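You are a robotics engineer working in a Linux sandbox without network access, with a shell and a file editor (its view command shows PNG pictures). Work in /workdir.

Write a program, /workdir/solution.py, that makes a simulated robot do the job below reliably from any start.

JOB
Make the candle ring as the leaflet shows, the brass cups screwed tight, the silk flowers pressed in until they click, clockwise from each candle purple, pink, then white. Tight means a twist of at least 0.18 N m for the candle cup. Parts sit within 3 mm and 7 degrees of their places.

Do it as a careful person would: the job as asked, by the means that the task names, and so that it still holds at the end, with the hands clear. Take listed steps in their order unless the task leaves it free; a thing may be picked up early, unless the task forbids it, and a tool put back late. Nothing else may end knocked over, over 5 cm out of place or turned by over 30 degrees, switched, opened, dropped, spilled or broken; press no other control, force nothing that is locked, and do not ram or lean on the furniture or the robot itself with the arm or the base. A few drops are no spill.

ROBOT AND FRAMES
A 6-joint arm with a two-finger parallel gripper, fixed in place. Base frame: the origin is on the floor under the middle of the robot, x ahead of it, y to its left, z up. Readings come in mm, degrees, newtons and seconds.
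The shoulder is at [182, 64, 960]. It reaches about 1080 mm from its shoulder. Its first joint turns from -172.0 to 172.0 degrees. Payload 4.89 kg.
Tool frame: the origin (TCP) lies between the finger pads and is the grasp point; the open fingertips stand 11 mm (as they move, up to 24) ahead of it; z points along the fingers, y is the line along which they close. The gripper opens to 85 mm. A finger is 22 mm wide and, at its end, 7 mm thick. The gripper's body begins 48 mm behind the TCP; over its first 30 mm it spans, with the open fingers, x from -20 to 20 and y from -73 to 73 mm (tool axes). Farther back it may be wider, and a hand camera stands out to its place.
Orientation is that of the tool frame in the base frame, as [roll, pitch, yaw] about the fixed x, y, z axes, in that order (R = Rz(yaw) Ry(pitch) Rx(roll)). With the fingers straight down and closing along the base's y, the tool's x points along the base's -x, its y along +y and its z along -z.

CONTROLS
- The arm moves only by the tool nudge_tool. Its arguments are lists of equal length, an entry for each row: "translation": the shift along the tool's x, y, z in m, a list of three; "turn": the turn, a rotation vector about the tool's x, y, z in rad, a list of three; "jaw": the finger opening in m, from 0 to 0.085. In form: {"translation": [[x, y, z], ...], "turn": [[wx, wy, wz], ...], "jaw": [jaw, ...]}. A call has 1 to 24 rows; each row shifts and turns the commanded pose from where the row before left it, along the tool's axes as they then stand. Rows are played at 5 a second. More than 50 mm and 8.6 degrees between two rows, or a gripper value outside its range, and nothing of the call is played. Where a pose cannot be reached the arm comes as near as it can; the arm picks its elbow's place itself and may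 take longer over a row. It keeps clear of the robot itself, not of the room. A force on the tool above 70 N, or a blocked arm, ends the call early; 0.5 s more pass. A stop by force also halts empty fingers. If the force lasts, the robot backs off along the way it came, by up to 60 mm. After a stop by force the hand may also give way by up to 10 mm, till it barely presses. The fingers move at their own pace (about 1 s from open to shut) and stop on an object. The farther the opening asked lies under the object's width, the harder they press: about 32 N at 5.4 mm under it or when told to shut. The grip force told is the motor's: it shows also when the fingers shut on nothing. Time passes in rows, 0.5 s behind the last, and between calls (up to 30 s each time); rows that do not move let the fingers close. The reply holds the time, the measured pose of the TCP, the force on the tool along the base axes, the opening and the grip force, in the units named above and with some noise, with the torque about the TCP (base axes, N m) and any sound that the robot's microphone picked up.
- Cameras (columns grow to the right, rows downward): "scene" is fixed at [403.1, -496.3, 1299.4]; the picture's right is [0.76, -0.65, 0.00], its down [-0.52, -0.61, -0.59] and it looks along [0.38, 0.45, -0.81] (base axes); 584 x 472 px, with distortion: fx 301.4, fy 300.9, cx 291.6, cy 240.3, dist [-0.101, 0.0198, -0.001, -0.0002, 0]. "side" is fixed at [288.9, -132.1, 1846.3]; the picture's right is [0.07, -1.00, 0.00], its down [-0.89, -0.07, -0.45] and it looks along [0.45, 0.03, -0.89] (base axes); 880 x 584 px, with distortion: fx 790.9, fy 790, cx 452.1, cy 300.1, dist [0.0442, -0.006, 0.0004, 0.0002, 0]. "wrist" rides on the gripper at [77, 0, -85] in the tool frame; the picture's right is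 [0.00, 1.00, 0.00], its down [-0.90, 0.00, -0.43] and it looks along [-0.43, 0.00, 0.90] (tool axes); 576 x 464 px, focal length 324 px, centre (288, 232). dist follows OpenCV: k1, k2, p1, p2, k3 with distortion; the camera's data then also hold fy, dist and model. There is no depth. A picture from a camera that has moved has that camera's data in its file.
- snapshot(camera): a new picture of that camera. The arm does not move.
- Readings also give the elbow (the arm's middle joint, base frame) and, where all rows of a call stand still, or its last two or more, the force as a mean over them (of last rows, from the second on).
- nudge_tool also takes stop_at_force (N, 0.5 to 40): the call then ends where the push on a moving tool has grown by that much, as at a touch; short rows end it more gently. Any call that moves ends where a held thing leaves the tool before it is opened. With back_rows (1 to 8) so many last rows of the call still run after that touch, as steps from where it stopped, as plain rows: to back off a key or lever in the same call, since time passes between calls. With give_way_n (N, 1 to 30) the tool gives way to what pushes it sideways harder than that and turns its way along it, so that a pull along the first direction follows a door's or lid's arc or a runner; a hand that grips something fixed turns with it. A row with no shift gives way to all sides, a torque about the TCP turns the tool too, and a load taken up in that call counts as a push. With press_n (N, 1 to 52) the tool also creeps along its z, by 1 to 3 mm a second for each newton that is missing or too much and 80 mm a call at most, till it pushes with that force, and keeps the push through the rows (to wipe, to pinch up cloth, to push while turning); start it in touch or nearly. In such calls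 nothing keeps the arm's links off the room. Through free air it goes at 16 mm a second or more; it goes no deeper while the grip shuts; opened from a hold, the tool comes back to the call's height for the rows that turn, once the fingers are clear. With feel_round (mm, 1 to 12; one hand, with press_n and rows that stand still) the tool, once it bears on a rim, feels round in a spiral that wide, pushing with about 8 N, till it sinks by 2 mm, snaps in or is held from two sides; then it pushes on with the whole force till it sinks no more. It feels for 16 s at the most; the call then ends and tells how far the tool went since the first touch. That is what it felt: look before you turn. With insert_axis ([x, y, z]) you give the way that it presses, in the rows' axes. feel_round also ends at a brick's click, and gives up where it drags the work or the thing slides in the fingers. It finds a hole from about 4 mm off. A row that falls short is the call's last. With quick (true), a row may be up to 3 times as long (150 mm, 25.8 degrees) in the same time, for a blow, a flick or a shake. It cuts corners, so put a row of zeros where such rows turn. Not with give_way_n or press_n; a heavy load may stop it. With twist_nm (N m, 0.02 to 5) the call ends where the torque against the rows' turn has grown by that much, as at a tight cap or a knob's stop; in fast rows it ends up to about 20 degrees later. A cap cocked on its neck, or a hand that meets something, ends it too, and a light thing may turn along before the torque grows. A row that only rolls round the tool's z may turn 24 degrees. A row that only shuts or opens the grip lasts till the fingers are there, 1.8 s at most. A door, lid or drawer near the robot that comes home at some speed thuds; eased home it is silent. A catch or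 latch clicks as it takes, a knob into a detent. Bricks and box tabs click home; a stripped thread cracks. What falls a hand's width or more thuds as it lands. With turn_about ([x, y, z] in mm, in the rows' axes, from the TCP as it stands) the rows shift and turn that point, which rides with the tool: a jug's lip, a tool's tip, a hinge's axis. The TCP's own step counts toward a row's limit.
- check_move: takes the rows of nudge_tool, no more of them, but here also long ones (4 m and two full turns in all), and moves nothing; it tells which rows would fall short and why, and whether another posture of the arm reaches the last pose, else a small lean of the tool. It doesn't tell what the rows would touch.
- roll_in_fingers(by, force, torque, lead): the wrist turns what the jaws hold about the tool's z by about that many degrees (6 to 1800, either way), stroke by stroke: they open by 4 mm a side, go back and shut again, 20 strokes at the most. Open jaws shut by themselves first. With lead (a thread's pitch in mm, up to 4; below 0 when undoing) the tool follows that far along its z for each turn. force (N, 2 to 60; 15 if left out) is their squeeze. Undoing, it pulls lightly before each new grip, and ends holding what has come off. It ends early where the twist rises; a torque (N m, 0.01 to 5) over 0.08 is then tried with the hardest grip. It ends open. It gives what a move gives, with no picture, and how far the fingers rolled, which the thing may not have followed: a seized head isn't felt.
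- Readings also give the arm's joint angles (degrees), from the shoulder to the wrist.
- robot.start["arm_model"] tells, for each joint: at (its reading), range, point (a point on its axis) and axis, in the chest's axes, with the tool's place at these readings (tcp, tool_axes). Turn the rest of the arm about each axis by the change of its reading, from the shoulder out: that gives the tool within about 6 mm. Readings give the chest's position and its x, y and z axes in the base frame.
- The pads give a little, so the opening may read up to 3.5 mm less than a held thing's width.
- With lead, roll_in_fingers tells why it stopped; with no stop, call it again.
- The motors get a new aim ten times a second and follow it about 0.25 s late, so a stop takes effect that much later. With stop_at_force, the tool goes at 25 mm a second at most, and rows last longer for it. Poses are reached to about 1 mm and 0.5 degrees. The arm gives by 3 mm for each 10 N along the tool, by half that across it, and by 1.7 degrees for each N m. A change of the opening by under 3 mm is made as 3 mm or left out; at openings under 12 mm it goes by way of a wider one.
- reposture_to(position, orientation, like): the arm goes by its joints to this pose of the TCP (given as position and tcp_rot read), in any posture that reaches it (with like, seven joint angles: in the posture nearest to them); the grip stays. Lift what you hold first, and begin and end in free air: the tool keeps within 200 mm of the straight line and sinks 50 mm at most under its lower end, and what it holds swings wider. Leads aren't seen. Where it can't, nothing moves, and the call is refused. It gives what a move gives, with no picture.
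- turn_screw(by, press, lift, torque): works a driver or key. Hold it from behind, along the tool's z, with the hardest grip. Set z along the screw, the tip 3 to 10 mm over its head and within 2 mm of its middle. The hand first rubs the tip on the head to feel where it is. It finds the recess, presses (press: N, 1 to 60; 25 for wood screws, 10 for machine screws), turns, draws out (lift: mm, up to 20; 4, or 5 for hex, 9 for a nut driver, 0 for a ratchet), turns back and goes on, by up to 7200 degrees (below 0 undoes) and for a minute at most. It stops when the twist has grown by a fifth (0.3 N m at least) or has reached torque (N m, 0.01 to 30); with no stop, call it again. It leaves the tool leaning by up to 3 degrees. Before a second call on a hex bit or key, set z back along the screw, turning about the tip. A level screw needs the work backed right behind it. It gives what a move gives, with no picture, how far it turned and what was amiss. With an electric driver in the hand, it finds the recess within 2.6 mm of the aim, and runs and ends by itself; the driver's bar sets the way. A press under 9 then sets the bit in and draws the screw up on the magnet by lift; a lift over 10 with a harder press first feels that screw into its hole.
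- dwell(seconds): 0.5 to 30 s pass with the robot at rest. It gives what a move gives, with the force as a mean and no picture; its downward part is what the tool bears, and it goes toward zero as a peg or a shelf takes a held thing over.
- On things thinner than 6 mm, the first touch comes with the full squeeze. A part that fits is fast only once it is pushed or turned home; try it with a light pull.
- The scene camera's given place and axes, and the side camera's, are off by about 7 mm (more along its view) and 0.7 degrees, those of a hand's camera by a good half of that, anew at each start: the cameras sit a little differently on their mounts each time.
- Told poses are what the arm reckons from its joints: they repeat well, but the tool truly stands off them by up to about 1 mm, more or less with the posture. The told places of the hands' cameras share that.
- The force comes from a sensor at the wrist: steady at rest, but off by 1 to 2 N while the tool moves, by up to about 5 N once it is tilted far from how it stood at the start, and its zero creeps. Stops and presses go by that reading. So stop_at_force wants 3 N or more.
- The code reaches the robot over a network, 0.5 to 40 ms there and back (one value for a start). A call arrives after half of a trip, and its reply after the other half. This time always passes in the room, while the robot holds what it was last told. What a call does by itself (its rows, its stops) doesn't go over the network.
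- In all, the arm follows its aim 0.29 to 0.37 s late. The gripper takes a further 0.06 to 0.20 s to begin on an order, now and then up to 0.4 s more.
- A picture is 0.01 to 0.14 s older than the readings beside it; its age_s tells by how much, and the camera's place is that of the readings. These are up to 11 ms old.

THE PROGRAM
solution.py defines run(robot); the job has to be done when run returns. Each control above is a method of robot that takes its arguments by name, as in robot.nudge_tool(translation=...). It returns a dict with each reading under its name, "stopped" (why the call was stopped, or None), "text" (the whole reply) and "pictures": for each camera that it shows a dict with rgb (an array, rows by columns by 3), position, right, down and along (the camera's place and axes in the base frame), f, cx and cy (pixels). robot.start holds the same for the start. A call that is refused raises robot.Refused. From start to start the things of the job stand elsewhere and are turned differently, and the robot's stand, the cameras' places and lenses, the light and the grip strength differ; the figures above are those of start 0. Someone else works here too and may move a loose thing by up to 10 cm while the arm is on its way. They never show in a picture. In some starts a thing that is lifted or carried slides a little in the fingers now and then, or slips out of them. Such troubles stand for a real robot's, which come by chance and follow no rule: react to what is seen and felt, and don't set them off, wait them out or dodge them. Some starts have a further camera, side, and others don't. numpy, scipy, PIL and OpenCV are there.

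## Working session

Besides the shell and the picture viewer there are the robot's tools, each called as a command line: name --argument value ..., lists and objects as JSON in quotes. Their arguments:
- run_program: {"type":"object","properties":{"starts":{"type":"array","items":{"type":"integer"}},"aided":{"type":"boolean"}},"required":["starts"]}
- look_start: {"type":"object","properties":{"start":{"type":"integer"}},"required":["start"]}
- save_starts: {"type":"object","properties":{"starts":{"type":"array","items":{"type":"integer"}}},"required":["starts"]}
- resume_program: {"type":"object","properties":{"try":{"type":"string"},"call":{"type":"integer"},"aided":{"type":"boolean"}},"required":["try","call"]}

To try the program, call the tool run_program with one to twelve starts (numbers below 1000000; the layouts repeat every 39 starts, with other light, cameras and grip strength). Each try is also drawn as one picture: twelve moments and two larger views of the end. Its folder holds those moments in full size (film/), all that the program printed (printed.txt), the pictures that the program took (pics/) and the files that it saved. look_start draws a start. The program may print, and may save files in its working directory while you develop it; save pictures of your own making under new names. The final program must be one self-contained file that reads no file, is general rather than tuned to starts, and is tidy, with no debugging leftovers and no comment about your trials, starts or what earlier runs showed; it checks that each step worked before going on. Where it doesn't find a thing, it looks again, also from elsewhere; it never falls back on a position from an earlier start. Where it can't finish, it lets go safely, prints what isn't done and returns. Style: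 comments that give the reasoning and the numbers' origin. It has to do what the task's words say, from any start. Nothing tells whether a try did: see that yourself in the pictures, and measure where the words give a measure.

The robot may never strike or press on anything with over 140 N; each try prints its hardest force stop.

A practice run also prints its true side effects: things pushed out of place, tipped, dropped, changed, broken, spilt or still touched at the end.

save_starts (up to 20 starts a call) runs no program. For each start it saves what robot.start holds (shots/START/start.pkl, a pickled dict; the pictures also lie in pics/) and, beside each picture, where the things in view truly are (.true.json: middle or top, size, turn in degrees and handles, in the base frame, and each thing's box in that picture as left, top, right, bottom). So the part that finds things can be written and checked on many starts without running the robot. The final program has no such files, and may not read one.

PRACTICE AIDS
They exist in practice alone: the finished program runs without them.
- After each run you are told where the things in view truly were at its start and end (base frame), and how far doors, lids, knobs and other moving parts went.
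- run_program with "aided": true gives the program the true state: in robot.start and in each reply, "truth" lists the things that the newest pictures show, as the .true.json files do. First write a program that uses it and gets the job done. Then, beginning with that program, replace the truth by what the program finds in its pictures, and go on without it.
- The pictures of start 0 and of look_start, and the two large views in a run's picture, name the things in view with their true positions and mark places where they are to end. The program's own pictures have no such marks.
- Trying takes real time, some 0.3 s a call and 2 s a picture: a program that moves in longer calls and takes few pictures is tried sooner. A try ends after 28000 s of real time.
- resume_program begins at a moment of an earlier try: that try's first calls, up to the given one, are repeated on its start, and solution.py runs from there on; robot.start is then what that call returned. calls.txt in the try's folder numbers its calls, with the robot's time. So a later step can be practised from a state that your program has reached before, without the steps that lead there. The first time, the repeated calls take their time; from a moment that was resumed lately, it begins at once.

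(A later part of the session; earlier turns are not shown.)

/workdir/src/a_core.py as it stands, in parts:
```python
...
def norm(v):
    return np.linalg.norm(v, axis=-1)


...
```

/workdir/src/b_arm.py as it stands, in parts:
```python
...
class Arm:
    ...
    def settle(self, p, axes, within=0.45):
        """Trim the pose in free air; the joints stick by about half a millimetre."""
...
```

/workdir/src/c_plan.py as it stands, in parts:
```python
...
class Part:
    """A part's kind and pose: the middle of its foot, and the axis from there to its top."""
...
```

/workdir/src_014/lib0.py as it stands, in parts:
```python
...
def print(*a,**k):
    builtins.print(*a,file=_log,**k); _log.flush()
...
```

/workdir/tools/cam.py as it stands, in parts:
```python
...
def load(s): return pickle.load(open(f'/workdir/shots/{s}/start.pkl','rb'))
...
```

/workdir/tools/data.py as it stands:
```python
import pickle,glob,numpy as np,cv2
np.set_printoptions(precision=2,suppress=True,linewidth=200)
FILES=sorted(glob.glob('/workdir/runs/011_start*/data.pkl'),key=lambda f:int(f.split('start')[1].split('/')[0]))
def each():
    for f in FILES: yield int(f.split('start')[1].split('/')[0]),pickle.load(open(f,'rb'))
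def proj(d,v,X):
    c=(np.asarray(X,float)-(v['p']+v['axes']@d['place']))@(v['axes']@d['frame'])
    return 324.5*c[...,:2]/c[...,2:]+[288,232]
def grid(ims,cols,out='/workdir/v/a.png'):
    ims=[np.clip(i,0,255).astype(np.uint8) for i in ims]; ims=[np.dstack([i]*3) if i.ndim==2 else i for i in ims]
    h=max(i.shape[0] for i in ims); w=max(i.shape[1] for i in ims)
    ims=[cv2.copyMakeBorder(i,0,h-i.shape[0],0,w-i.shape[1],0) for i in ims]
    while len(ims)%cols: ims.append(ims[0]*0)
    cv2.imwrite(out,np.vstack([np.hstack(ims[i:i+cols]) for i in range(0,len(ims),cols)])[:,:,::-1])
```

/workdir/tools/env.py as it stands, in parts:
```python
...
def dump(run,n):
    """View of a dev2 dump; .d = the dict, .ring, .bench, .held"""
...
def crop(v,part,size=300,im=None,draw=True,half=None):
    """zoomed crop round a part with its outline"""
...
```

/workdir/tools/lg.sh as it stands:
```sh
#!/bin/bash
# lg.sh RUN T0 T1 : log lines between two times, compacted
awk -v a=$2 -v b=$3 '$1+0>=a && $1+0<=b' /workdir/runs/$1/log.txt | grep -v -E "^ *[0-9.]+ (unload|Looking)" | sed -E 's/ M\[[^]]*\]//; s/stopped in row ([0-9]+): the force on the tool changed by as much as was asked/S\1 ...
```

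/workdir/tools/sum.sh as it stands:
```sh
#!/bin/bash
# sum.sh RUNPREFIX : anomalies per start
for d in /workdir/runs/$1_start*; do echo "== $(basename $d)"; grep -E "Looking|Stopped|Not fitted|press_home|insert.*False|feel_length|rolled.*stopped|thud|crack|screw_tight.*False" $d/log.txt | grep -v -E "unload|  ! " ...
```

```bash
cd /workdir; tools/sum.sh 015
```

```text
== 015_start40
 449.7 ['r: 242.0']; 560.2 the arm did not get to its pose.; 648.0 the ring's places are not in sight.; 677.4 the ring's places are not in sight.; 736.3 the cup is not where it was.; 799.5 the cup is not where it was.; 873.5 the ring's places are not in sight.; 937.4 insert (4) -> False ; 939.9 the ring's places are not in sight.; 949.2 Stopped: a step failed 7 times.; 950.2 Not fitted: cup at place 4, cup at place 8, pink at place 2, pink at place 6, pink at place 10, purple ;
== 015_start42
 369.1 the arm did not get to its pose.; 403.8 the ring is not in sight.; 423.1 the ring is not in sight.; 443.4 the ring is not in sight.; 462.7 the ring is not in sight.; 482.9 the ring is not in sight.; 502.1 the ring is not in sight.; 503.8 Stopped: a step failed 7 times.; 504.9 Not fitted: cup at place 0, cup at place 4, cup at place 8, pink at place 2, pink at place 6, pink at p;
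== 015_start43
 434.9 ['r: 261.0']; 637.4 ['r: 221.0']; 835.1 ['r: 212.0'];1257.4 the fingers met something on the way to the white.;1316.8 feel_length () ;
== 015_start44
 430.1 ['r: 215.0']; 690.4 ['r: 224.0']; 909.5 the arm did not get to its pose.; 944.6 the ring's places are not in sight.; 964.0 the ring's places are not in sight.; 984.1 the ring's places are not in sight.;1003.1 the ring's places are not in sight.;1023.2 the ring's places are not in sight.;1042.2 the ring's places are not in sight.;1044.0 Stopped: a step failed 7 times.;1045.0 Not fitted: cup at place 8, pink at place 2, pink at place 6, pink at place 10, purple at place 1, purp;
== 015_start45
 456.9 ['r: 213.0']; 707.9 ['r: 225.0']; 727.4 the cup is not where it was.; 986.0 ['r: 231.0'];1325.8 the white is not where it was.;1362.4 the white is not where it was.;1399.7 the white is not where it was.;1458.6 feel_length () ;
== 015_start47
 396.6 ['r: 199.0']; 650.2 ['r: 215.0']; 774.9 the arm did not get to its pose.; 808.9 the ring's places are not in sight.; 828.1 the ring's places are not in sight.; 850.5 the ring's places are not in sight.; 869.8 the ring's places are not in sight.; 892.3 the ring's places are not in sight.; 911.4 the ring's places are not in sight.; 913.2 Stopped: a step failed 7 times.; 914.3 Not fitted: cup at place 8, pink at place 2, pink at place 6, pink at place 10, purple at place 1, purp;
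== 015_start48
 419.6 ['r: 236.0']; 622.0 ['r: 240.0']; 829.6 ['r: 228.0'];1468.3 insert (8) -> False ;1478.0 feel_length () ;
== 015_start49
 138.4 the held thing left the tool.; 243.9 no collar was found.; 288.0 no collar was found.; 338.7 no collar was found.; 388.7 no collar was found.; 439.9 no collar was found.; 489.3 no collar was found.; 541.4 no collar was found.; 550.9 Stopped: a step failed 7 times.; 551.9 Not fitted: collar at place 8, cup at place 0, cup at place 4, cup at place 8, pink at place 2, pink at;
== 015_start51
 199.9 no room to take the cup.; 507.3 ['r: 221.0']; 678.3 the arm did not get to its pose.; 729.2 the cup is not where it was.; 791.6 the cup is not where it was.; 867.8 the ring's places are not in sight.; 955.0 the ring is not in sight.;1016.1 the ring's places are not in sight.;1073.9 the ring is not in sight.;1082.9 Stopped: a step failed 7 times.;1083.9 Not fitted: cup at place 4, cup at place 8, pink at place 2, pink at place 6, pink at place 10, purple ;
== 015_start52
 181.1 ['heard: thud', 'stopped in row 10: the held thing left the tool']; 181.1 the held thing left the tool.; 228.9 the collar is not where it was.; 271.1 the collar is not where it was.; 319.8 the fingers did not close on the collar.; 353.0 no room to take the collar.; 390.8 no room to take the collar.; 425.4 no room to take the collar.; 428.8 Stopped: a step failed 7 times.; 429.8 Not fitted: collar at place 8, cup at place 0, cup at place 4, cup at place 8, pink at place 2, pink at;
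== 015_start56
 425.4 ['r: 233.0']; 669.4 ['r: 243.0']; 954.6 ['r: 234.0'];1070.7 ['heard: thud'];1070.7 the pink is not where it was.;
== 015_start69
 385.0 ['r: 241.0']; 495.5 the arm did not get to its pose.; 566.4 the cup is not where it was.; 602.4 the cup is not where it was.; 638.7 the cup is not where it was.; 675.6 the cup is not where it was.; 711.4 the cup is not where it was.; 748.7 the cup is not where it was.; 750.4 Stopped: a step failed 7 times.; 751.4 Not fitted: cup at place 4, cup at place 8, pink at place 2, pink at place 6, pink at place 10, purple ;
```

```bash
cd /workdir
tools/lg.sh 015_start42 300 385 240; echo; tools/lg.sh 015_start47 720 790 240; echo; grep -c "" runs/015_start42/calls.txt; sed -n '175,200p' runs/015_start42/calls.txt | tr '\n' ';'
```

```text
 301.2 fit (cup [661.5 407.8 757.61] (V34 V35)) -> ([0.96 0.94] <cup [661.5 407.8 739.7] t0.0 y0>) 
 306.5 recentre (<cup [661.5 407.8 739.7] t0.0 y0> (V36)) -> ([0.97] <cup [661.2 408.1 739.7] t0.0 y0>) 
 319.9 pick (<cup [661.5 407.8 739.7] t0.0 y0> <G sl0 w28>) w27.6 held <cup [ 0.4 0.1 39.3] t179.6 y-104> 
 323.8 track (V37 <cup [759. -2.8 929.7] t35.1 y119>) -> True [766.5 -7.7] 2.40 
 323.8 gauge () -> 0.29 V37 held [ 0.2 0.3 39.3] ax [ -1.2 -0.4 -57.3] 
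 326.3 hover (<cup [881.4 -2.9 773.7] t0.0 y0> 40.00 ) -> <S 50.1 [881.7 -3.5 813. ] z[-0. 0. -1.]> 
 326.3 track (V38 <cup [881.2 -3.1 813.5] t0.2 y74>) -> True [766.4 -7.8] 2.38 
 330.6 touch ([ -0. -0. -21.] 3.50 1.50) -> True [881.7 -3.3 817.1] F[0.1, 0.2, -1.8] w27.2 ['S11'] 
 330.6 insert (0) -> True 
 364.1 reply [881.6 -3.1 816.9] F[-0.3, 0.5, -0.2] w41.6 ['fingers rolled: 600.0', 'strokes: 4']
 369.1 ! screw_tight () the arm did not get to its pose
 369.1 ! fit_part (cup 0) the arm did not get to its pose
 377.6 ! hover (<cup [661.4 407.2 739.7] t0.0 y0> 30 ) the cup is not in the fingers as meant
 381.9 recover () 

 725.5 pick (<cup [644.9 296. 739.4] t0.0 y0> <G sl0 w28>) w28.1 held <cup [ 0.2 -0.1 39.6] t179.5 y53> 
 728.5 track (V53 <cup [740.4 -17.8 927.9] t29.4 y136>) -> True [735.3 -14.2] 1.29 
 728.5 gauge () -> 1.33 V53 held [-1.1 0.3 39.5] ax [ -1.2 0.4 -57.3] 
 730.7 hover (<cup [675.6 84. 773.4] t0.0 y0> 40.00 ) -> <S 50.3 [677.4 83.3 812.9] z[-0. 0. -1.]> 
 730.7 track (V54 <cup [676.1 83.5 813.2] t0.3 y-173>) -> True [735.2 -14.1] 1.30 
 736.0 touch ([ -0. -0. -21.] 3.50 1.50) -> True [677.1 83.9 816.5] F[0.2, -0.8, -0.4] w28.1 ['S11'] 
 736.0 insert (8) -> True 
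 769.1 reply [677.3 84.4 815.5] F[0.5, -0.4, -0.5] w42.4 ['fingers rolled: 600.0', 'strokes: 4']
 774.9 ! screw_tight () the arm did not get to its pose
 774.9 ! fit_part (cup 8) the arm did not get to its pose
 781.7 hover (<cup [645.2 220.9 739.4] t0.0 y0> 30 ) -> <S 40.2 [646.2 222.6 778.9] z[-0. -0. -1.]> 
 782.8 touch ([ -0. -0. -48.] 3 2.00) -> True [650. 224.6 824.5] F[-4.0, -3.9, -1.4] w27.2 ['S2'] 
 786.5 recover () 

297
175 301.2 s snapshot;176 303.2 s nudge_tool;177 306.5 s nudge_tool;178 306.6 s snapshot;179 307.7 s nudge_tool;180 308.7 s nudge_tool;181 309.8 s nudge_tool;182 310.9 s nudge_tool;183 312.7 s nudge_tool;184 313.8 s nudge_tool;185 314.8 s nudge_tool;186 315.9 s nudge_tool;187 316.9 s nudge_tool;188 318.4 s nudge_tool;189 319.9 s nudge_tool;190 323.8 s nudge_tool;191 323.9 s snapshot;192 326.3 s nudge_tool;193 326.3 s snapshot;194 327.8 s nudge_tool;195 330.6 s nudge_tool;196 364.1 s roll_in_fingers;197 366.5 s nudge_tool;198 367.4 s nudge_tool;199 368.2 s nudge_tool;200 369.1 s nudge_tool;
```

```bash
cd /workdir && tools/lg.sh 015_start49 100 245 200; echo; tools/lg.sh 015_start52 140 355 200
```

```text
 105.3 reply [818.6 -99.6 793.8] F[-1.3, 0.1, 1.2] w21.4 ['went: [1.0, -0.2, -0.3]', 'stopped in row 2: it sank and bears again, or is held from two sides']
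 105.3 feel_for_hole (4 9) [818.6 -99.6 793.8] F[-1.3, 0.1, 1.2] w21.4 ['went: [1.0, -0.2, -0.3]', 'stopped in row 2: it sank and bears again, or is held from two sides'] 
 105.3 insert (0) -> True 
 106.9 touch ([-0. -0. -6.] 8 1.00) -> True [818.5 -99.6 793.9] F[-0.5, -0.2, 0.1] w21.4 ['S6'] 
 109.6 fit_part (collar 0) 
 119.0 fit (collar [624.97 242.42 745.7 ] (V18 V19)) -> ([0.59 0.61] <collar [625. 240.9 739.7] t0.0 y0>) 
 119.0 recentre (<collar [625. 240.9 739.7] t0.0 y0> (V18 V19)) -> ([0.59 0.6 ] <collar [624.7 240.8 739.7] t0.0 y0>) 
 124.6 recentre (<collar [624.7 240.8 739.7] t0.0 y0> (V20)) -> ([0.56] <collar [624.5 240.6 739.7] t0.0 y0>) 
 133.3 pick (<collar [624.7 240.8 739.7] t0.0 y0> <G sl0 w22>) w20.5 held <collar [-0.2 -0. 32.6] t180.0 y90> 
 136.6 track (V21 <collar [ 700.7 -107.2 930.3] t35.1 y-90>) -> True [702.4 -99.6] 0.24 
 136.6 gauge () -> 0.62 V21 held [-0.8 0.1 32.6] ax [ -0. 0. -57.3] 
 138.4 reply [ 645.4 -198.9 847.1] F[-0.1, -0.3, 0.8] w0.0 ['stopped in row 7: the held thing left the tool']
 138.4 ! hover (<collar [ 645.3 -199.4 761.7] t0.0 y0> 52.00 ) a move was cut short: stopped in row 7: the held thing left the tool
 138.4 ! insert (4) a move was cut short: stopped in row 7: the held thing left the tool
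 138.4 ! fit_part (collar 4) a move was cut short: stopped in row 7: the held thing left the tool
 141.0 recover () 
 162.0 track (V24) -> True [702.5 -99.5] 0.20 
 162.0 follow (V24) 
 162.0 survey ((V22 V23 V24 V25 V26 V27) ) -> False V28 0.78<candle [747.5 158. 747.7] t0.0 y0> 0.76<candle [735. 236. 747.7] t0.0 y0> 0.71<candle [724.5 315.5 747.7] t0.0 y0> 0.60<collar [630.5 395.5
 183.9 survey ((V22 V23 V24 V25 V26 V27) ) -> False V35 0.80<candle [747.5 158. 747.7] t0.0 y0> 0.72<candle [724.5 315.5 747.7] t0.0 y0> 0.70<candle [737. 238. 747.7] t0.0 y0> 0.59<collar [630.5 393.5
 201.1 fit (collar [630.47 393.52 745.7 ] (V36 V37)) -> ([0.58 0.55] <collar [631.5 394.5 739.7] t0.0 y0>) 
 201.1 recentre (<collar [631.5 394.5 739.7] t0.0 y0> (V36 V37)) -> ([0.58 0.54] <collar [630.4 393.7 739.7] t0.0 y0>) 
 206.3 recentre (<collar [630.4 393.7 739.7] t0.0 y0> (V38)) -> ([0.57] <collar [629.8 393.3 739.7] t0.0 y0>) 
 216.2 pick (<collar [630.4 393.7 739.7] t0.0 y0> <G sl0 w22>) w20.8 held <collar [ 0.1 0. 32.9] t179.8 y-117> 
 221.1 track (V39 <collar [699.5 -92. 929.7] t34.9 y120>) -> True [702.1 -99.6] 0.07 
 221.1 gauge () -> 0.41 V39 held [-0. 0.4 32.9] ax [ -0.1 -0.2 -57.3] 
 223.4 hover (<collar [ 644.8 -199.3 761.7] t0.0 y0> 52.00 ) -> <S 8.9 [ 645.1 -199.3 794.6] z[ 0. 0. -1.]> 
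 223.4 track (V40 <collar [ 644.9 -199.9 814.4] t0.2 y132>) -> True [702. -99.4] 0.16 
 233.1 touch ([ -0. -0. -33.] 3.50 1.50) -> True [ 645.9 -199. 801.9] F[-0.3, -0.2, 0.4] w20.5 ['S18'] 
 239.7 reply [ 644.7 -200.2 796.6] F[-0.4, -0.7, 1.3] w20.5 ['went: [-1.0, -0.8, -3.9]', 'stopped in row 2: it sank and bears again, or is held from two sides']
 239.7 feel_for_hole (4 9) [ 644.7 -200.2 796.6] F[-0.4, -0.7, 1.3] w20.5 ['went: [-1.0, -0.8, -3.9]', 'stopped in row 2: it sank and bears again, or is held from two sides'] 
 239.7 insert (4) -> True 
 241.3 touch ([-0. -0. -6.] 8 1.00) -> True [ 644.8 -200.3 796.5] F[-0.5, -0.6, 1.7] w20.5 ['S5'] 
 243.9 fit_part (collar 4) 
 243.9 ! fit_part (collar 8) no collar was found

 146.1 touch ([ -0. -0. -33.] 3.50 1.50) -> True [ 584.5 -154.8 794. ] F[-0.7, 0.9, -0.5] w21.6 ['S22'] 
 146.1 insert (4) -> True 
 147.6 touch ([-0. -0. -6.] 8 1.00) -> True [ 584.5 -154.8 793.9] F[-1.4, 1.1, 0.2] w21.6 ['S5'] 
 150.4 fit_part (collar 4) 
 160.5 fit (collar [541.02 428.75 745.3 ] (V23 V24)) -> ([0.6 0.51] <collar [540.5 428.8 739.3] t0.0 y0>) 
 160.5 recentre (<collar [540.5 428.8 739.3] t0.0 y0> (V23 V24)) -> ([0.59 0.5 ] <collar [540.6 429.4 739.3] t0.0 y0>) 
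 165.5 recentre (<collar [540.6 429.4 739.3] t0.0 y0> (V25)) -> ([0.56] <collar [540. 429. 739.3] t0.0 y0>) 
 178.5 pick (<collar [540.6 429.4 739.3] t0.0 y0> <G sl0 w22>) w20.0 held <collar [-0.3 -0. 33. ] t179.6 y146> 
 181.1 reply [625.3 250.6 948.4] F[-0.5, 0.1, -1.2] w0.0 ['heard: thud', 'stopped in row 10: the held thing left the tool']
 181.1 ! gauge () a move was cut short: stopped in row 10: the held thing left the tool
 181.1 ! fit_part (collar 8) a move was cut short: stopped in row 10: the held thing left the tool
 183.7 recover () 
 206.3 track (V28) -> True [638.5 -53.9] 1.47 
 206.3 follow (V28) 
 206.3 survey ((V26 V27 V28 V29 V30 V31) ) -> True V32 0.74<candle [701. 198.6 747.3] t0.0 y0> 0.70<candle [700.5 278.6 747.3] t0.0 y0> 0.69<candle [698.5 356.6 747.3] t0.0 y0> 0.43<collar [671. 274.6
 218.0 fit (collar [671. 274.61 777.3 ] (V33 V34)) -> ([0.55 0.33] <collar [670.5 274.6 771.3] t0.0 y0>) 
 218.0 recentre (<collar [670.5 274.6 771.3] t0.0 y0> (V33 V34)) -> ([0.51 0.23] <collar [665.6 273.7 771.3] t0.0 y0>) 
 228.9 recentre (<collar [665.6 273.7 771.3] t0.0 y0> (V35)) -> ([-0.] <collar [685.4 283.7 771.3] t0.0 y0>) 
 228.9 ! pick (<collar [665.6 273.7 771.3] t0.0 y0> <G sl-7 w22>) the collar is not where it was
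 228.9 ! fit_part (collar 8) the collar is not where it was
 230.6 recover () 
 253.1 track (V38) -> True [638.6 -54.1] 1.46 
 253.1 follow (V38) 
 253.1 survey ((V36 V37 V38 V39 V40 V41) ) -> True V42 0.74<candle [701.1 198.4 747.3] t0.0 y0> 0.66<candle [699.1 278.4 747.3] t0.0 y0> 0.65<candle [698.6 358.4 747.3] t0.0 y0> 0.47<collar [668.1 276
 265.2 fit (collar [668.14 276.93 777.3 ] (V43 V44)) -> ([0.57 0.37] <collar [672.1 274.4 771.3] t0.0 y0>) 
 265.2 recentre (<collar [672.1 274.4 771.3] t0.0 y0> (V43 V44)) -> ([0.62 0.42] <collar [677.2 271.3 771.3] t0.0 y0>) 
 271.1 recentre (<collar [677.2 271.3 771.3] t0.0 y0> (V45)) -> ([0.51] <collar [664.3 274.4 771.3] t0.0 y0>) 
 271.1 ! pick (<collar [677.2 271.3 771.3] t0.0 y0> <G sl14 w22>) the collar is not where it was
 271.1 ! fit_part (collar 8) the collar is not where it was
 272.8 recover () 
 292.1 track (V48) -> True [638.3 -54.1] 1.41 
 292.1 follow (V48) 
 292.1 survey ((V46 V47 V48 V49 V50 V51) ) -> True V52 0.76<candle [700.8 198.4 747.3] t0.0 y0> 0.75<candle [700.3 278.4 747.3] t0.0 y0> 0.69<candle [698.3 358.4 747.3] t0.0 y0> 0.44<collar [670.8 276
 303.8 fit (collar [670.84 276.36 777.3 ] (V53 V54)) -> ([0.56 0.36] <collar [671.8 276.4 771.3] t0.0 y0>) 
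 303.8 recentre (<collar [671.8 276.4 771.3] t0.0 y0> (V53 V54)) -> ([0.56 0.36] <collar [671.8 276.4 771.3] t0.0 y0>) 
 309.0 recentre (<collar [671.8 276.4 771.3] t0.0 y0> (V55)) -> ([0.64] <collar [670.3 275.1 771.3] t0.0 y0>) 
 319.8 ! pick (<collar [671.8 276.4 771.3] t0.0 y0> <G sl14 w22>) the fingers did not close on the collar
 319.8 ! fit_part (collar 8) the fingers did not close on the collar
 321.4 recover () 
 340.1 track (V58) -> True [638.6 -54.2] 1.48 
 340.1 follow (V58) 
 340.1 survey ((V56 V57 V58 V59 V60 V61) ) -> True V62 0.73<candle [701.1 198.3 747.3] t0.0 y0> 0.69<candle [701.1 278.3 747.3] t0.0 y0> 0.66<candle [700.6 358.3 747.3] t0.0 y0> 0.45<collar [654.1 257
 353.0 fit (collar [654.11 257.78 777.3 ] (V63 V64)) -> ([0.5 0.5] <collar [660.1 263.8 739.3] t0.0 y0>) 
 353.0 recentre (<collar [660.1 263.8 739.3] t0.0 y0> (V63 V64)) -> ([0.5 0.5] <collar [660.1 263.8 739.3] t0.0 y0>) 
 353.0 ! regrasp (<collar [660.1 263.8 739.3] t0.0 y0> <collar [578.6 43.8 761.3] t0.0 y0> ([578.61 360.78 739.3 ] [638.61 -59.22 739.3 ] [ 788.61 -239.22 739.3 ] [548.61 240.78 739.3 ]) ) no room to 
 353.0 ! fit_part (collar 8) no room to take the collar
```

```bash
cd /workdir && cat > /tmp/a.py <<'E'
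exec(open('/workdir/tools/env.py').read())
st=pickle.load(open('/workdir/shots/3/start.pkl','rb')); print(st['arm_model']['range'])
ims=[]
for run,ns,c in (('015_start49',(24,31,39,40),[669,-169,762]),('015_start52',(33,34,35,63,64),[662,272,765]),('015_start49',(18,19,20),[625,241,740])):
    for n in ns:
        v=dump(run,n); p=Part('collar',c); ims.append(crop(v,p,300,im=v.rgb*1.5,draw=False,half=70*324/norm(v.eye-p.foot)))
grid(ims,4)
E
python /tmp/a.py
```

```text
[[-170.0, 170.0], [-95.0, 112.0], [0.0, 0.0], [2.0, 164.0], [-66.0, 273.0], [-170.0, 170.0], [-175.0, 175.0]]
```

```bash
cd /workdir && ls && wc -l src/*
```

```text
build.sh
pics
runs
shots
solution.py
src
src_014
start0
tools
v
   224 src/a_core.py
   170 src/b_arm.py
   297 src/c_plan.py
   333 src/d_see.py
    28 src/dev.py
    61 src/dev2.py
    16 src/e1.py
    33 src/e2.py
    33 src/e3.py
    34 src/e4.py
    37 src/e5.py
    27 src/e6.py
    41 src/e7.py
    25 src/e8.py
   331 src/e_find.py
   467 src/f_job.py
    76 src/lib0.py
  2233 total
```

```bash
cd /workdir && cat src/f_job.py
```

```text
# --------------------------------------------------------------------- job

# The leaflet's steps in order: a kind of part, and how many places clockwise from a stud it goes.
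STEPS = (("collar", 0), ("cup", 0), ("pink", 2), ("purple", 1), ("white", 3), ("candle", 0))


class Job:
    def __init__(self, robot):
        self.robot = robot
        self.arm = Arm(robot)
        self.planner = Planner(self.arm)
        self.camera = Camera(robot.start["pictures"]["wrist"], self.arm.p, self.arm.axes)
        self.ring = self.bench = None
        self.todo = [(kind, stud + offset) for kind, offset in STEPS for stud in (0, 4, 8)]
        self.surveys = 0
        self.held = None       # the part in the fingers, in the tool frame
        self.grasp = None
        self.plumb = UP        # the line, in the tool frame, along which its foot is well known

    # ------------------------------------------------------------- looking

    def look(self):
        arm = self.arm
        reply = self.robot.snapshot(camera="wrist")
        arm.listen(reply)
        return View(self.camera, reply["pictures"]["wrist"]["rgb"], arm.p, arm.axes, arm.width)

    def look_at(self, target, distance, slope, obstacles, line=None, **wishes):
        line = self.camera.sight if line is None else line
        self.arm.travel(*self.planner.viewpoint(target, self.camera.place, line, distance,
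                                                obstacles, slope, **wishes), obstacles)
        return self.look()

    def look_from(self, eye, axes, obstacles):
        """A picture from a camera position, or from as near to it as the arm reaches."""
        p = eye - axes @ self.camera.place
        options = p + np.arange(0, 300, 15)[:, None] * unit((self.arm.kinematics.base - p) * [1, 1, 0])
        ok = self.arm.kinematics.joints(options, np.tile(axes, (len(options), 1, 1)))[1]
        self.arm.travel(options[np.argmax(ok)], axes, obstacles)
        return self.look()

    def overview(self, obstacles):
        """Pictures along the whole bench and of the leaflet; every second round from elsewhere."""
        centre, other = self.ring.centre, self.surveys % 2
        self.surveys += 1
        row = np.array([-440, -220, 0, 220, 440]) * (1.15 if other else 1.0)
        row = row[::-1] if self.arm.p[1] > centre[1] else row
        x, z, lean = (-110, 430, -4) if other else (-230, 460, 8)
        views = [self.look_from(centre + [x, y, z], tool_axes(0, lean), obstacles) for y in row]
        return views + [self.look_from(centre + [-130, y, 370], tool_axes(0, 32), obstacles)
                        for y in np.sign(row[-1]) * np.array([130, -130])]

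    def missing(self):
        return {kind: sum(kind == wanted for wanted, _ in self.todo) for kind, _ in STEPS}

    def chart(self, views):
        """Map the bench from an overview, adding one from elsewhere if something is not found."""
        self.bench.find_leaflet(views)
        if not self.bench.survey(views, self.missing()):
            views = views + self.overview(self.bench.obstacles())
            self.bench.find_leaflet(views)
            self.bench.survey(views, self.missing())

    def survey(self):
        views = self.overview(self.bench.obstacles())
        self.ring.follow(views[2])
        self.chart(views)

    def find_ring(self):
        """Look about from high up; nothing is known yet, so the hand does not sink."""
        arm = self.arm
        below = Obstacles(arm.p[2] - 60)
        for yaw, out in ((0, 330), (0, 480), (30, 400), (-30, 400), (60, 400), (-60, 400)):
            eye = arm.kinematics.base + out * heading(yaw) + 340 * UP
            view = self.look_from(eye, tool_axes(yaw, 15), below)
            centre = spot_ring(view)
            if centre is not None:
                return centre
        raise Trouble("the ring was not found")

    def set_up(self):
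        """Find the ring, feel the bench's height in its middle, and calibrate the camera on it."""
        arm = self.arm
        self.ring = ring = Ring(self.find_ring())
        unknown = Obstacles(ring.centre[2] + 200)    # the candles stand 135 high
        views = self.overview(unknown)
        centres = [centre for centre in map(spot_ring, views[:5]) if centre is not None]
        ring.centre = np.median(centres + [ring.centre], 0)

        shut = tip_reach(0)
        arm.travel(ring.centre + 270 * UP, FINGERS_DOWN, unknown, 0.0)
        arm.line(ring.centre + (shut + 45) * UP)
        for by, step in ((-90, 4.0), (-10, 1.0)):
            if not arm.touch(by * UP, 4, step):
                raise Trouble("the bench was not felt")
            ring.centre[2] = arm.p[2] - shut
            arm.shift(4 * UP)
        arm.shift(110 * UP)

        hole = level_grid(ring.centre, 20, 2)
        grey = np.median(views[2].sample(views[2].rgb.astype(np.float32), hole), (0, 1))
        self.camera.grey = grey / grey[1]
        views = [View(self.camera, view.rgb, view.p, view.axes, view.opening) for view in views]
        bench = Bench(ring)
        bench.find_leaflet(views)
        bench.survey(views, self.missing())
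        obstacles = bench.obstacles()
        close = [self.look_at(ring.centre + SOCKET_TOP * UP, distance, slope, obstacles,
                              yaws=yaw + np.arange(-30, 31, 10))
                 for yaw, distance, slope in ((0, 290, 20), (90, 250, 12), (180, 290, 15), (-90, 250, 12))]
        calibrate(self.camera, ring, close)
        self.bench = Bench(ring)
        self.chart(views)

    def inspect(self, part):
        """Measure a loose part closely from two sides."""
        bench, views = self.bench, []
        obstacles = bench.obstacles()
        distance = 240 if part.kind == "candle" else 200
        for _ in range(2):
            unlike = [unit(part.middle - view.eye) for view in views]
            views.append(self.look_at(part.middle, distance, 36, obstacles, unlike=unlike))
        matches, found = bench.fit(part.kind, part.middle, views)
        if part.kind == "collar":
            matches, found = bench.recentre(found, views)
        if matches.min() < SURE[part.kind]:
            bench.duds.append(part.middle)
            raise Trouble("the %s is not where it was" % part.kind)
        bench.parts[bench.parts.index(part)] = found
        return found

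    # ------------------------------------------------------------ handling

    def hold(self, held):
        self.held = held
        self.arm.load = None if held is None else held.balls()

    def carried(self):
        return self.held.carried_to(self.arm.p, self.arm.axes)

    def grip_fits(self):
        # The pads give, and a ragged head is not equally wide all round.
        return abs(self.arm.width - self.grasp.width) < (9 if self.grasp.width > 40 else 3)

    def check_grip(self):
        if not self.grip_fits():
            raise Trouble("the %s is not in the fingers as meant" % self.grasp.part.kind)

    def pick(self, part, grasp):
        arm, planner, bench = self.arm, self.planner, self.bench
        others = bench.obstacles(without=part)
        stance = planner.stance(grasp.part, part, grasp.opening, others)
        arm.travel(stance.p - planner.BACK * stance.axes[:, 2], stance.axes, bench.obstacles(),
                   grasp.opening)
        # A last look: somebody may have moved the part meanwhile.
        matches, found = bench.recentre(part, [self.look()])
        if matches[0] < SURE[part.kind] or norm(found.foot - part.foot) > 5:
            raise Trouble("the %s is not where it was" % part.kind)
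        found = part.moved((found.foot - part.foot) * (1 if part.kind == "collar" else 0.5))
        _, p, axes = planner.stance(grasp.part, found, grasp.opening, others, like=arm.axes)
        z = axes[:, 2]
        arm.settle(p - 30 * z, axes)
        if arm.touch(30 * z, 4, 5.0) and norm(arm.p - p) > 2.5:
            raise Trouble("the fingers met something on the way to the %s" % part.kind)
        arm.settle(p, axes)
        self.grasp, self.plumb = grasp, UP @ arm.axes
        arm.grip(0)
        if not self.grip_fits():
            self.let_go()
            raise Trouble("the fingers did not close on the %s" % part.kind)
        bench.parts.remove(part)
        held = found.seen_from(arm.p, arm.axes)
        self.hold(held.moved([0, -held.middle[1], 0]))    # the fingers centre what they take
        arm.shift(planner.LIFT * UP, 10)
        self.check_grip()

    def let_go(self):
        """Open the fingers and draw them back."""
        arm = self.arm
        arm.grip(self.grasp.opening)
        self.hold(None)
        arm.shift(-self.planner.BACK * arm.axes[:, 2], 12)

    def hover(self, target, height, obstacles, like=None):
        """Bring the held part to a height over a pose; the tool's stance for that pose."""
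        stance = self.planner.stance(self.held, target, self.grasp.opening, obstacles, like)
        if stance.room < -4:
            raise Trouble("no room to set the %s down" % target.kind)
        self.arm.travel(stance.p + height * UP, stance.axes, obstacles)
        self.check_grip()
        return stance

    def touch_down(self, rest):
        """Lower the held part onto the bench, allowing for its having slid in the fingers."""
        self.hover(rest, 30, self.bench.obstacles())
        felt = self.arm.touch(-48 * UP, 3, 2.0)
        self.check_grip()
        if not felt:
            raise Trouble("the bench was not felt under the %s" % rest.kind)

    def put_down(self, rest):
        self.touch_down(rest)
        part = self.carried()
        self.arm.shift(0.8 * UP)
        self.let_go()
        self.bench.parts.append(part)
        return part

    def roomiest(self, axes):
        """The resting pose for the held part, with one of the given axes, that has most room."""
        obstacles = self.bench.obstacles()
        rests = [self.held.resting(spot, axis) for axis in axes
                 for spot in self.bench.stations(obstacles, self.ring.centre)]
        if not rests:
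            raise Trouble("no free spot on the bench")
        return max(rests, key=lambda rest: min(25, self.planner.stance(
            self.held, rest, self.grasp.opening, obstacles).room))

    def fetch(self, kind, number):
        """Take a part so that it can go to its place, regrasping it on the bench if need be."""
        bench, planner = self.bench, self.planner
        target = Part(kind, self.ring.place(number, SEAT[kind]))
        loose = [part for part in bench.parts if part.kind == kind]
        if not loose:
            raise Trouble("no %s was found" % kind)
        # The easiest first: each one taken makes room for the others.
        part = max(loose, key=lambda part: np.clip(
            planner.direct(part, target, bench.obstacles(part))[0], -20, 20) - norm(part.foot) / 100)
        for _ in range(5):
            part = self.inspect(part)
            others = bench.obstacles(without=part)
            room, grasp = planner.direct(part, target, others)
            if room >= planner.LEAST:
                return self.pick(part, grasp)
            grasp, rest = planner.regrasp(part, target, bench.stations(others, part.middle), others)
            self.pick(part, grasp)
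            part = self.put_down(rest)
        raise Trouble("the %s could not be turned for its place" % kind)

    def gauge(self):
        """Measure the part in the fingers against the bare bench in the ring's middle.

        A picture gives no depth, so the foot is moved square to `plumb` as far as that
        works: its height was known when it stood on something. Returns how far it moved.
        """
        held, camera, ring = self.held, self.camera, self.ring
        line = unit(held.foot - camera.place)
        distance = max(290, norm(held.foot - camera.place) + 190)
        view = self.look_at(ring.centre, distance, 0, self.bench.obstacles(), line)
        self.check_grip()
        if not ring.track(view, self.carried()):
            ring.follow(view, self.carried())
        doubt = np.eye(3) - 0.9 * np.outer(self.plumb, self.plumb)
        ways = np.array([doubt @ way / (way @ doubt @ way) for way in square_to(line)])
        if held.kind == "collar":
            # Seen in a frame on the hub's top, the hole is a dot on a level face.
            hub = np.array([*square_to(held.axis), held.axis])
            on_hub = View(camera, view.rgb, -hub @ held.at(held.length - 0.5), hub, view.opening)
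            dot = dark_dot(on_hub, np.zeros(3), 5)
            if dot is None:
                raise Trouble("the collar is not in the fingers as meant")
            found = held.moved(dot @ hub)
        else:
            model = Silhouette(held.kind, [view])

            def pose(x):
                part = held.moved(np.zeros(3), x[2:])
                part.foot = held.foot + x[:2] @ ways
                return part.carried_to(view.p, view.axes)

            # A swing of 2 degrees has to win 20 pixels; a cup or candle swings even less.
            stiff = 5.0 if held.kind in FLOWERS else 12.0
            part = model.climb(pose, np.zeros(4), (3, 3, 6, 6), 5, lambda x: stiff * x[2:] @ x[2:])[1]
            if model.match(part)[0] < SURE[held.kind]:
                raise Trouble("the %s is not in the fingers as meant" % held.kind)
            found = part.seen_from(view.p, view.axes)
        self.hold(found)
        return norm(found.foot - held.foot)

    def feel_length(self):
        """Touch the bench with the part's foot, to learn how far it has slid in the fingers."""
        self.touch_down(self.roomiest([UP]))
        self.plumb = UP @ self.arm.axes
        self.hold(self.held.moved((self.bench.level - self.carried().lowest()) * self.plumb))
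        self.arm.shift(self.planner.LIFT * UP)

    # ------------------------------------------------------------- fitting

    def insert(self, number):
        """Lower the held part into or onto its place; true once it is in."""
        arm, ring, kind = self.arm, self.ring, self.held.kind
        obstacles = self.bench.obstacles()
        travel = MOUTH[kind] - SEAT[kind]
        self.hover(ring.seated(kind, number), travel + 32, obstacles)
        if not ring.track(self.look(), self.carried()):
            return False
        seat = ring.seated(kind, number)
        _, p, axes = self.planner.stance(self.held, seat, self.grasp.opening, obstacles, like=arm.axes)
        arm.line(p + (travel + 10) * UP, axes, 10)
        arm.settle(p + (travel + 10) * UP, axes)
        arm.zero()
        arm.clicked = False
        # How far the foot has to sink: a cup sinks 4 mm onto its stud before the thread
        # begins, and a peg that is 6 mm deep stays up by itself.
        least, most = ((2.2, 6.5) if kind == "cup" else
                       (6.0 if kind in FLOWERS else travel - 4, travel + 3))

        def sunk():
            return ring.centre[2] + MOUTH[kind] - self.carried().foot[2]

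        arm.touch(-(travel + 13) * UP, 3.5, 1.5)
        self.check_grip()
        if kind in FLOWERS and not arm.clicked:
            arm.feel_for_hole(3, 15)
        elif kind not in FLOWERS and sunk() < least:
            arm.feel_for_hole(4, 9)
        if kind in FLOWERS and arm.clicked:
            return True
        self.check_grip()
        # A peg that has gone far aside has slid down the outside of its socket.
        aside = kind in FLOWERS and norm((self.carried().foot - seat.foot)[:2]) > 4.5
        if least <= sunk() <= most and not aside:
            return True
        arm.shift((travel + 32) * UP, 10)
        return False

    def press_home(self, flower):
        """Press on a flower that stands in its socket, ever harder, till it clicks.

        Shut fingertips on its top leave it free to right itself, which a grip does not.
        """
        arm, obstacles = self.arm, self.bench.obstacles()
        obstacles.posts += flower.moved(8 * UP).posts()
        under_tips = Part(flower.kind, [0, 0, tip_reach(0) + flower.length + 16], -UP)
        _, p, axes = self.planner.stance(under_tips, flower, 0.0, obstacles)
        arm.travel(p, axes, obstacles, 0.0)
        arm.settle(p, axes)
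        for force in (15, 28, 40):
            # The arm gives by 0.3 mm a newton.
            depth = arm.p[2] - p[2] + 19 + 0.3 * force
            if arm.clicked or not arm.touch(-depth * UP, force, 1.0):
                break
        arm.shift(40 * UP, 10)
        if not arm.clicked:
            raise Trouble("the %s flower did not click" % flower.kind)

    def screw_tight(self):
        """Roll the cup down its thread (1 mm pitch, four turns); false if it had to come off again."""
        arm, rolled = self.arm, 0.0
        p, axes = arm.p, arm.axes
        for _ in range(6):
            if rolled:
                # The open hand may have crept up the cup.
                arm.jaw = self.grasp.opening
                arm.settle(p - min(rolled / 360, 4) * UP, axes, 1.5)
            # 0.25 N m leaves a margin over the 0.18 asked for.
            reply = arm.take(self.robot.roll_in_fingers(by=600, force=25, torque=0.25, lead=1.0))
            rolled += reply["fingers rolled"]
            if "rose to the torque" in (reply["stopped"] or ""):
                if rolled > 540:
                    return True
                # It has bound long before the thread's end, so it sits cocked.
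                arm.take(self.robot.roll_in_fingers(by=-rolled - 360, force=40, lead=-1.0))
                break
        arm.grip(0)
        arm.shift(self.planner.LIFT * UP, 5)
        return False

    def in_place(self, steps):
        """Those of some fitted parts that a picture shows at their places, from one side or another."""
        obstacles, seen, sides = self.bench.obstacles(), set(), []
        for attempt in range(4):
            doubtful = [self.ring.seated(*step) for step in steps if step not in seen]
            if not doubtful:
                break
            if attempt:
                middle = np.mean([part.middle for part in doubtful], 0)
                view = self.look_at(middle, 330, 25, obstacles, unlike=sides)
                sides.append(unit(middle - view.eye))
            else:
                view = self.look()
            seen.update(step for step in steps if view.shows_part(self.ring.seated(*step)))
        return seen

    def fit_part(self, kind, number):
        """One step of the leaflet. A cup proves itself by its torque, a flower by its click,
        a collar by sinking down its stud, and a candle by standing in a picture."""
        arm = self.arm
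        self.fetch(kind, number)
        for attempt in range(4):
            # A part that has slid in the fingers, or has missed once, needs its length felt.
            if (self.gauge() > 4 or attempt % 2) and kind != "collar":
                self.feel_length()
                self.gauge()
            if self.insert(number) and (kind != "cup" or self.screw_tight()):
                break
        else:
            raise Trouble("the %s did not go into its place" % kind)
        if kind in ("collar", "candle"):
            arm.touch(-6 * UP, 8, 1.0)
        arm.unload()
        self.let_go()
        if kind in FLOWERS and not arm.clicked:
            self.press_home(self.ring.seated(kind, number))
        self.ring.fitted[number].append(kind)
        if kind == "candle" and not self.in_place([(kind, number)]):
            self.ring.fitted[number].remove(kind)
            raise Trouble("the candle did not stay in its cup")

    def recover(self):
        """Get the hand free and clear, setting down what it still holds."""
        arm = self.arm
        if self.held is None or arm.grip(0) < 4:
            self.hold(None)
            arm.shift(-30 * arm.axes[:, 2] + 15 * UP, 10)
            return
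        self.grasp.width, self.grasp.opening = arm.width, arm.width + 14
        arm.shift(self.planner.LIFT * UP, 10)
        try:
            self.touch_down(self.roomiest(rest_axes(self.held.kind)))
        except Trouble:
            if self.grip_fits():
                arm.touch((self.bench.level - arm.p[2]) * UP, 3, 4.0)
        self.let_go()

    def persist(self, step, tries, prepare=None):
        """Do a step, getting clear and preparing anew each time that it has failed."""
        for attempt in range(tries):
            try:
                if attempt:
                    self.recover()
                if attempt and prepare:
                    prepare()
                return step()
            except (Trouble, self.robot.Refused) as trouble:
                print("Looking again: %s." % trouble)
        self.recover()
        raise Trouble("a step failed %d times" % tries)

    def work(self):
        self.persist(self.set_up, 3)
        for _ in range(3):
            while self.todo:
                self.persist(lambda: self.fit_part(*self.todo[0]), 7, self.survey)
                self.todo.pop(0)
            # What is not screwed or clicked in could have been knocked out since.
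            candles = [("candle", stud) for stud in (0, 4, 8)]
            self.todo = sorted(set(candles) - self.persist(lambda: self.in_place(candles), 2))
            if not self.todo:
                return
            for kind, number in self.todo:
                self.ring.fitted[number].remove(kind)


def run(robot):
    job = Job(robot)
    try:
        job.work()
    except (Trouble, robot.Refused) as trouble:
        print("Stopped: %s." % trouble)
    job.arm.shift(60 * UP)
    if job.todo:
        print("Not fitted: " + ", ".join("%s at place %d" % step for step in job.todo))
    else:
        print("The candle ring is complete.")
```

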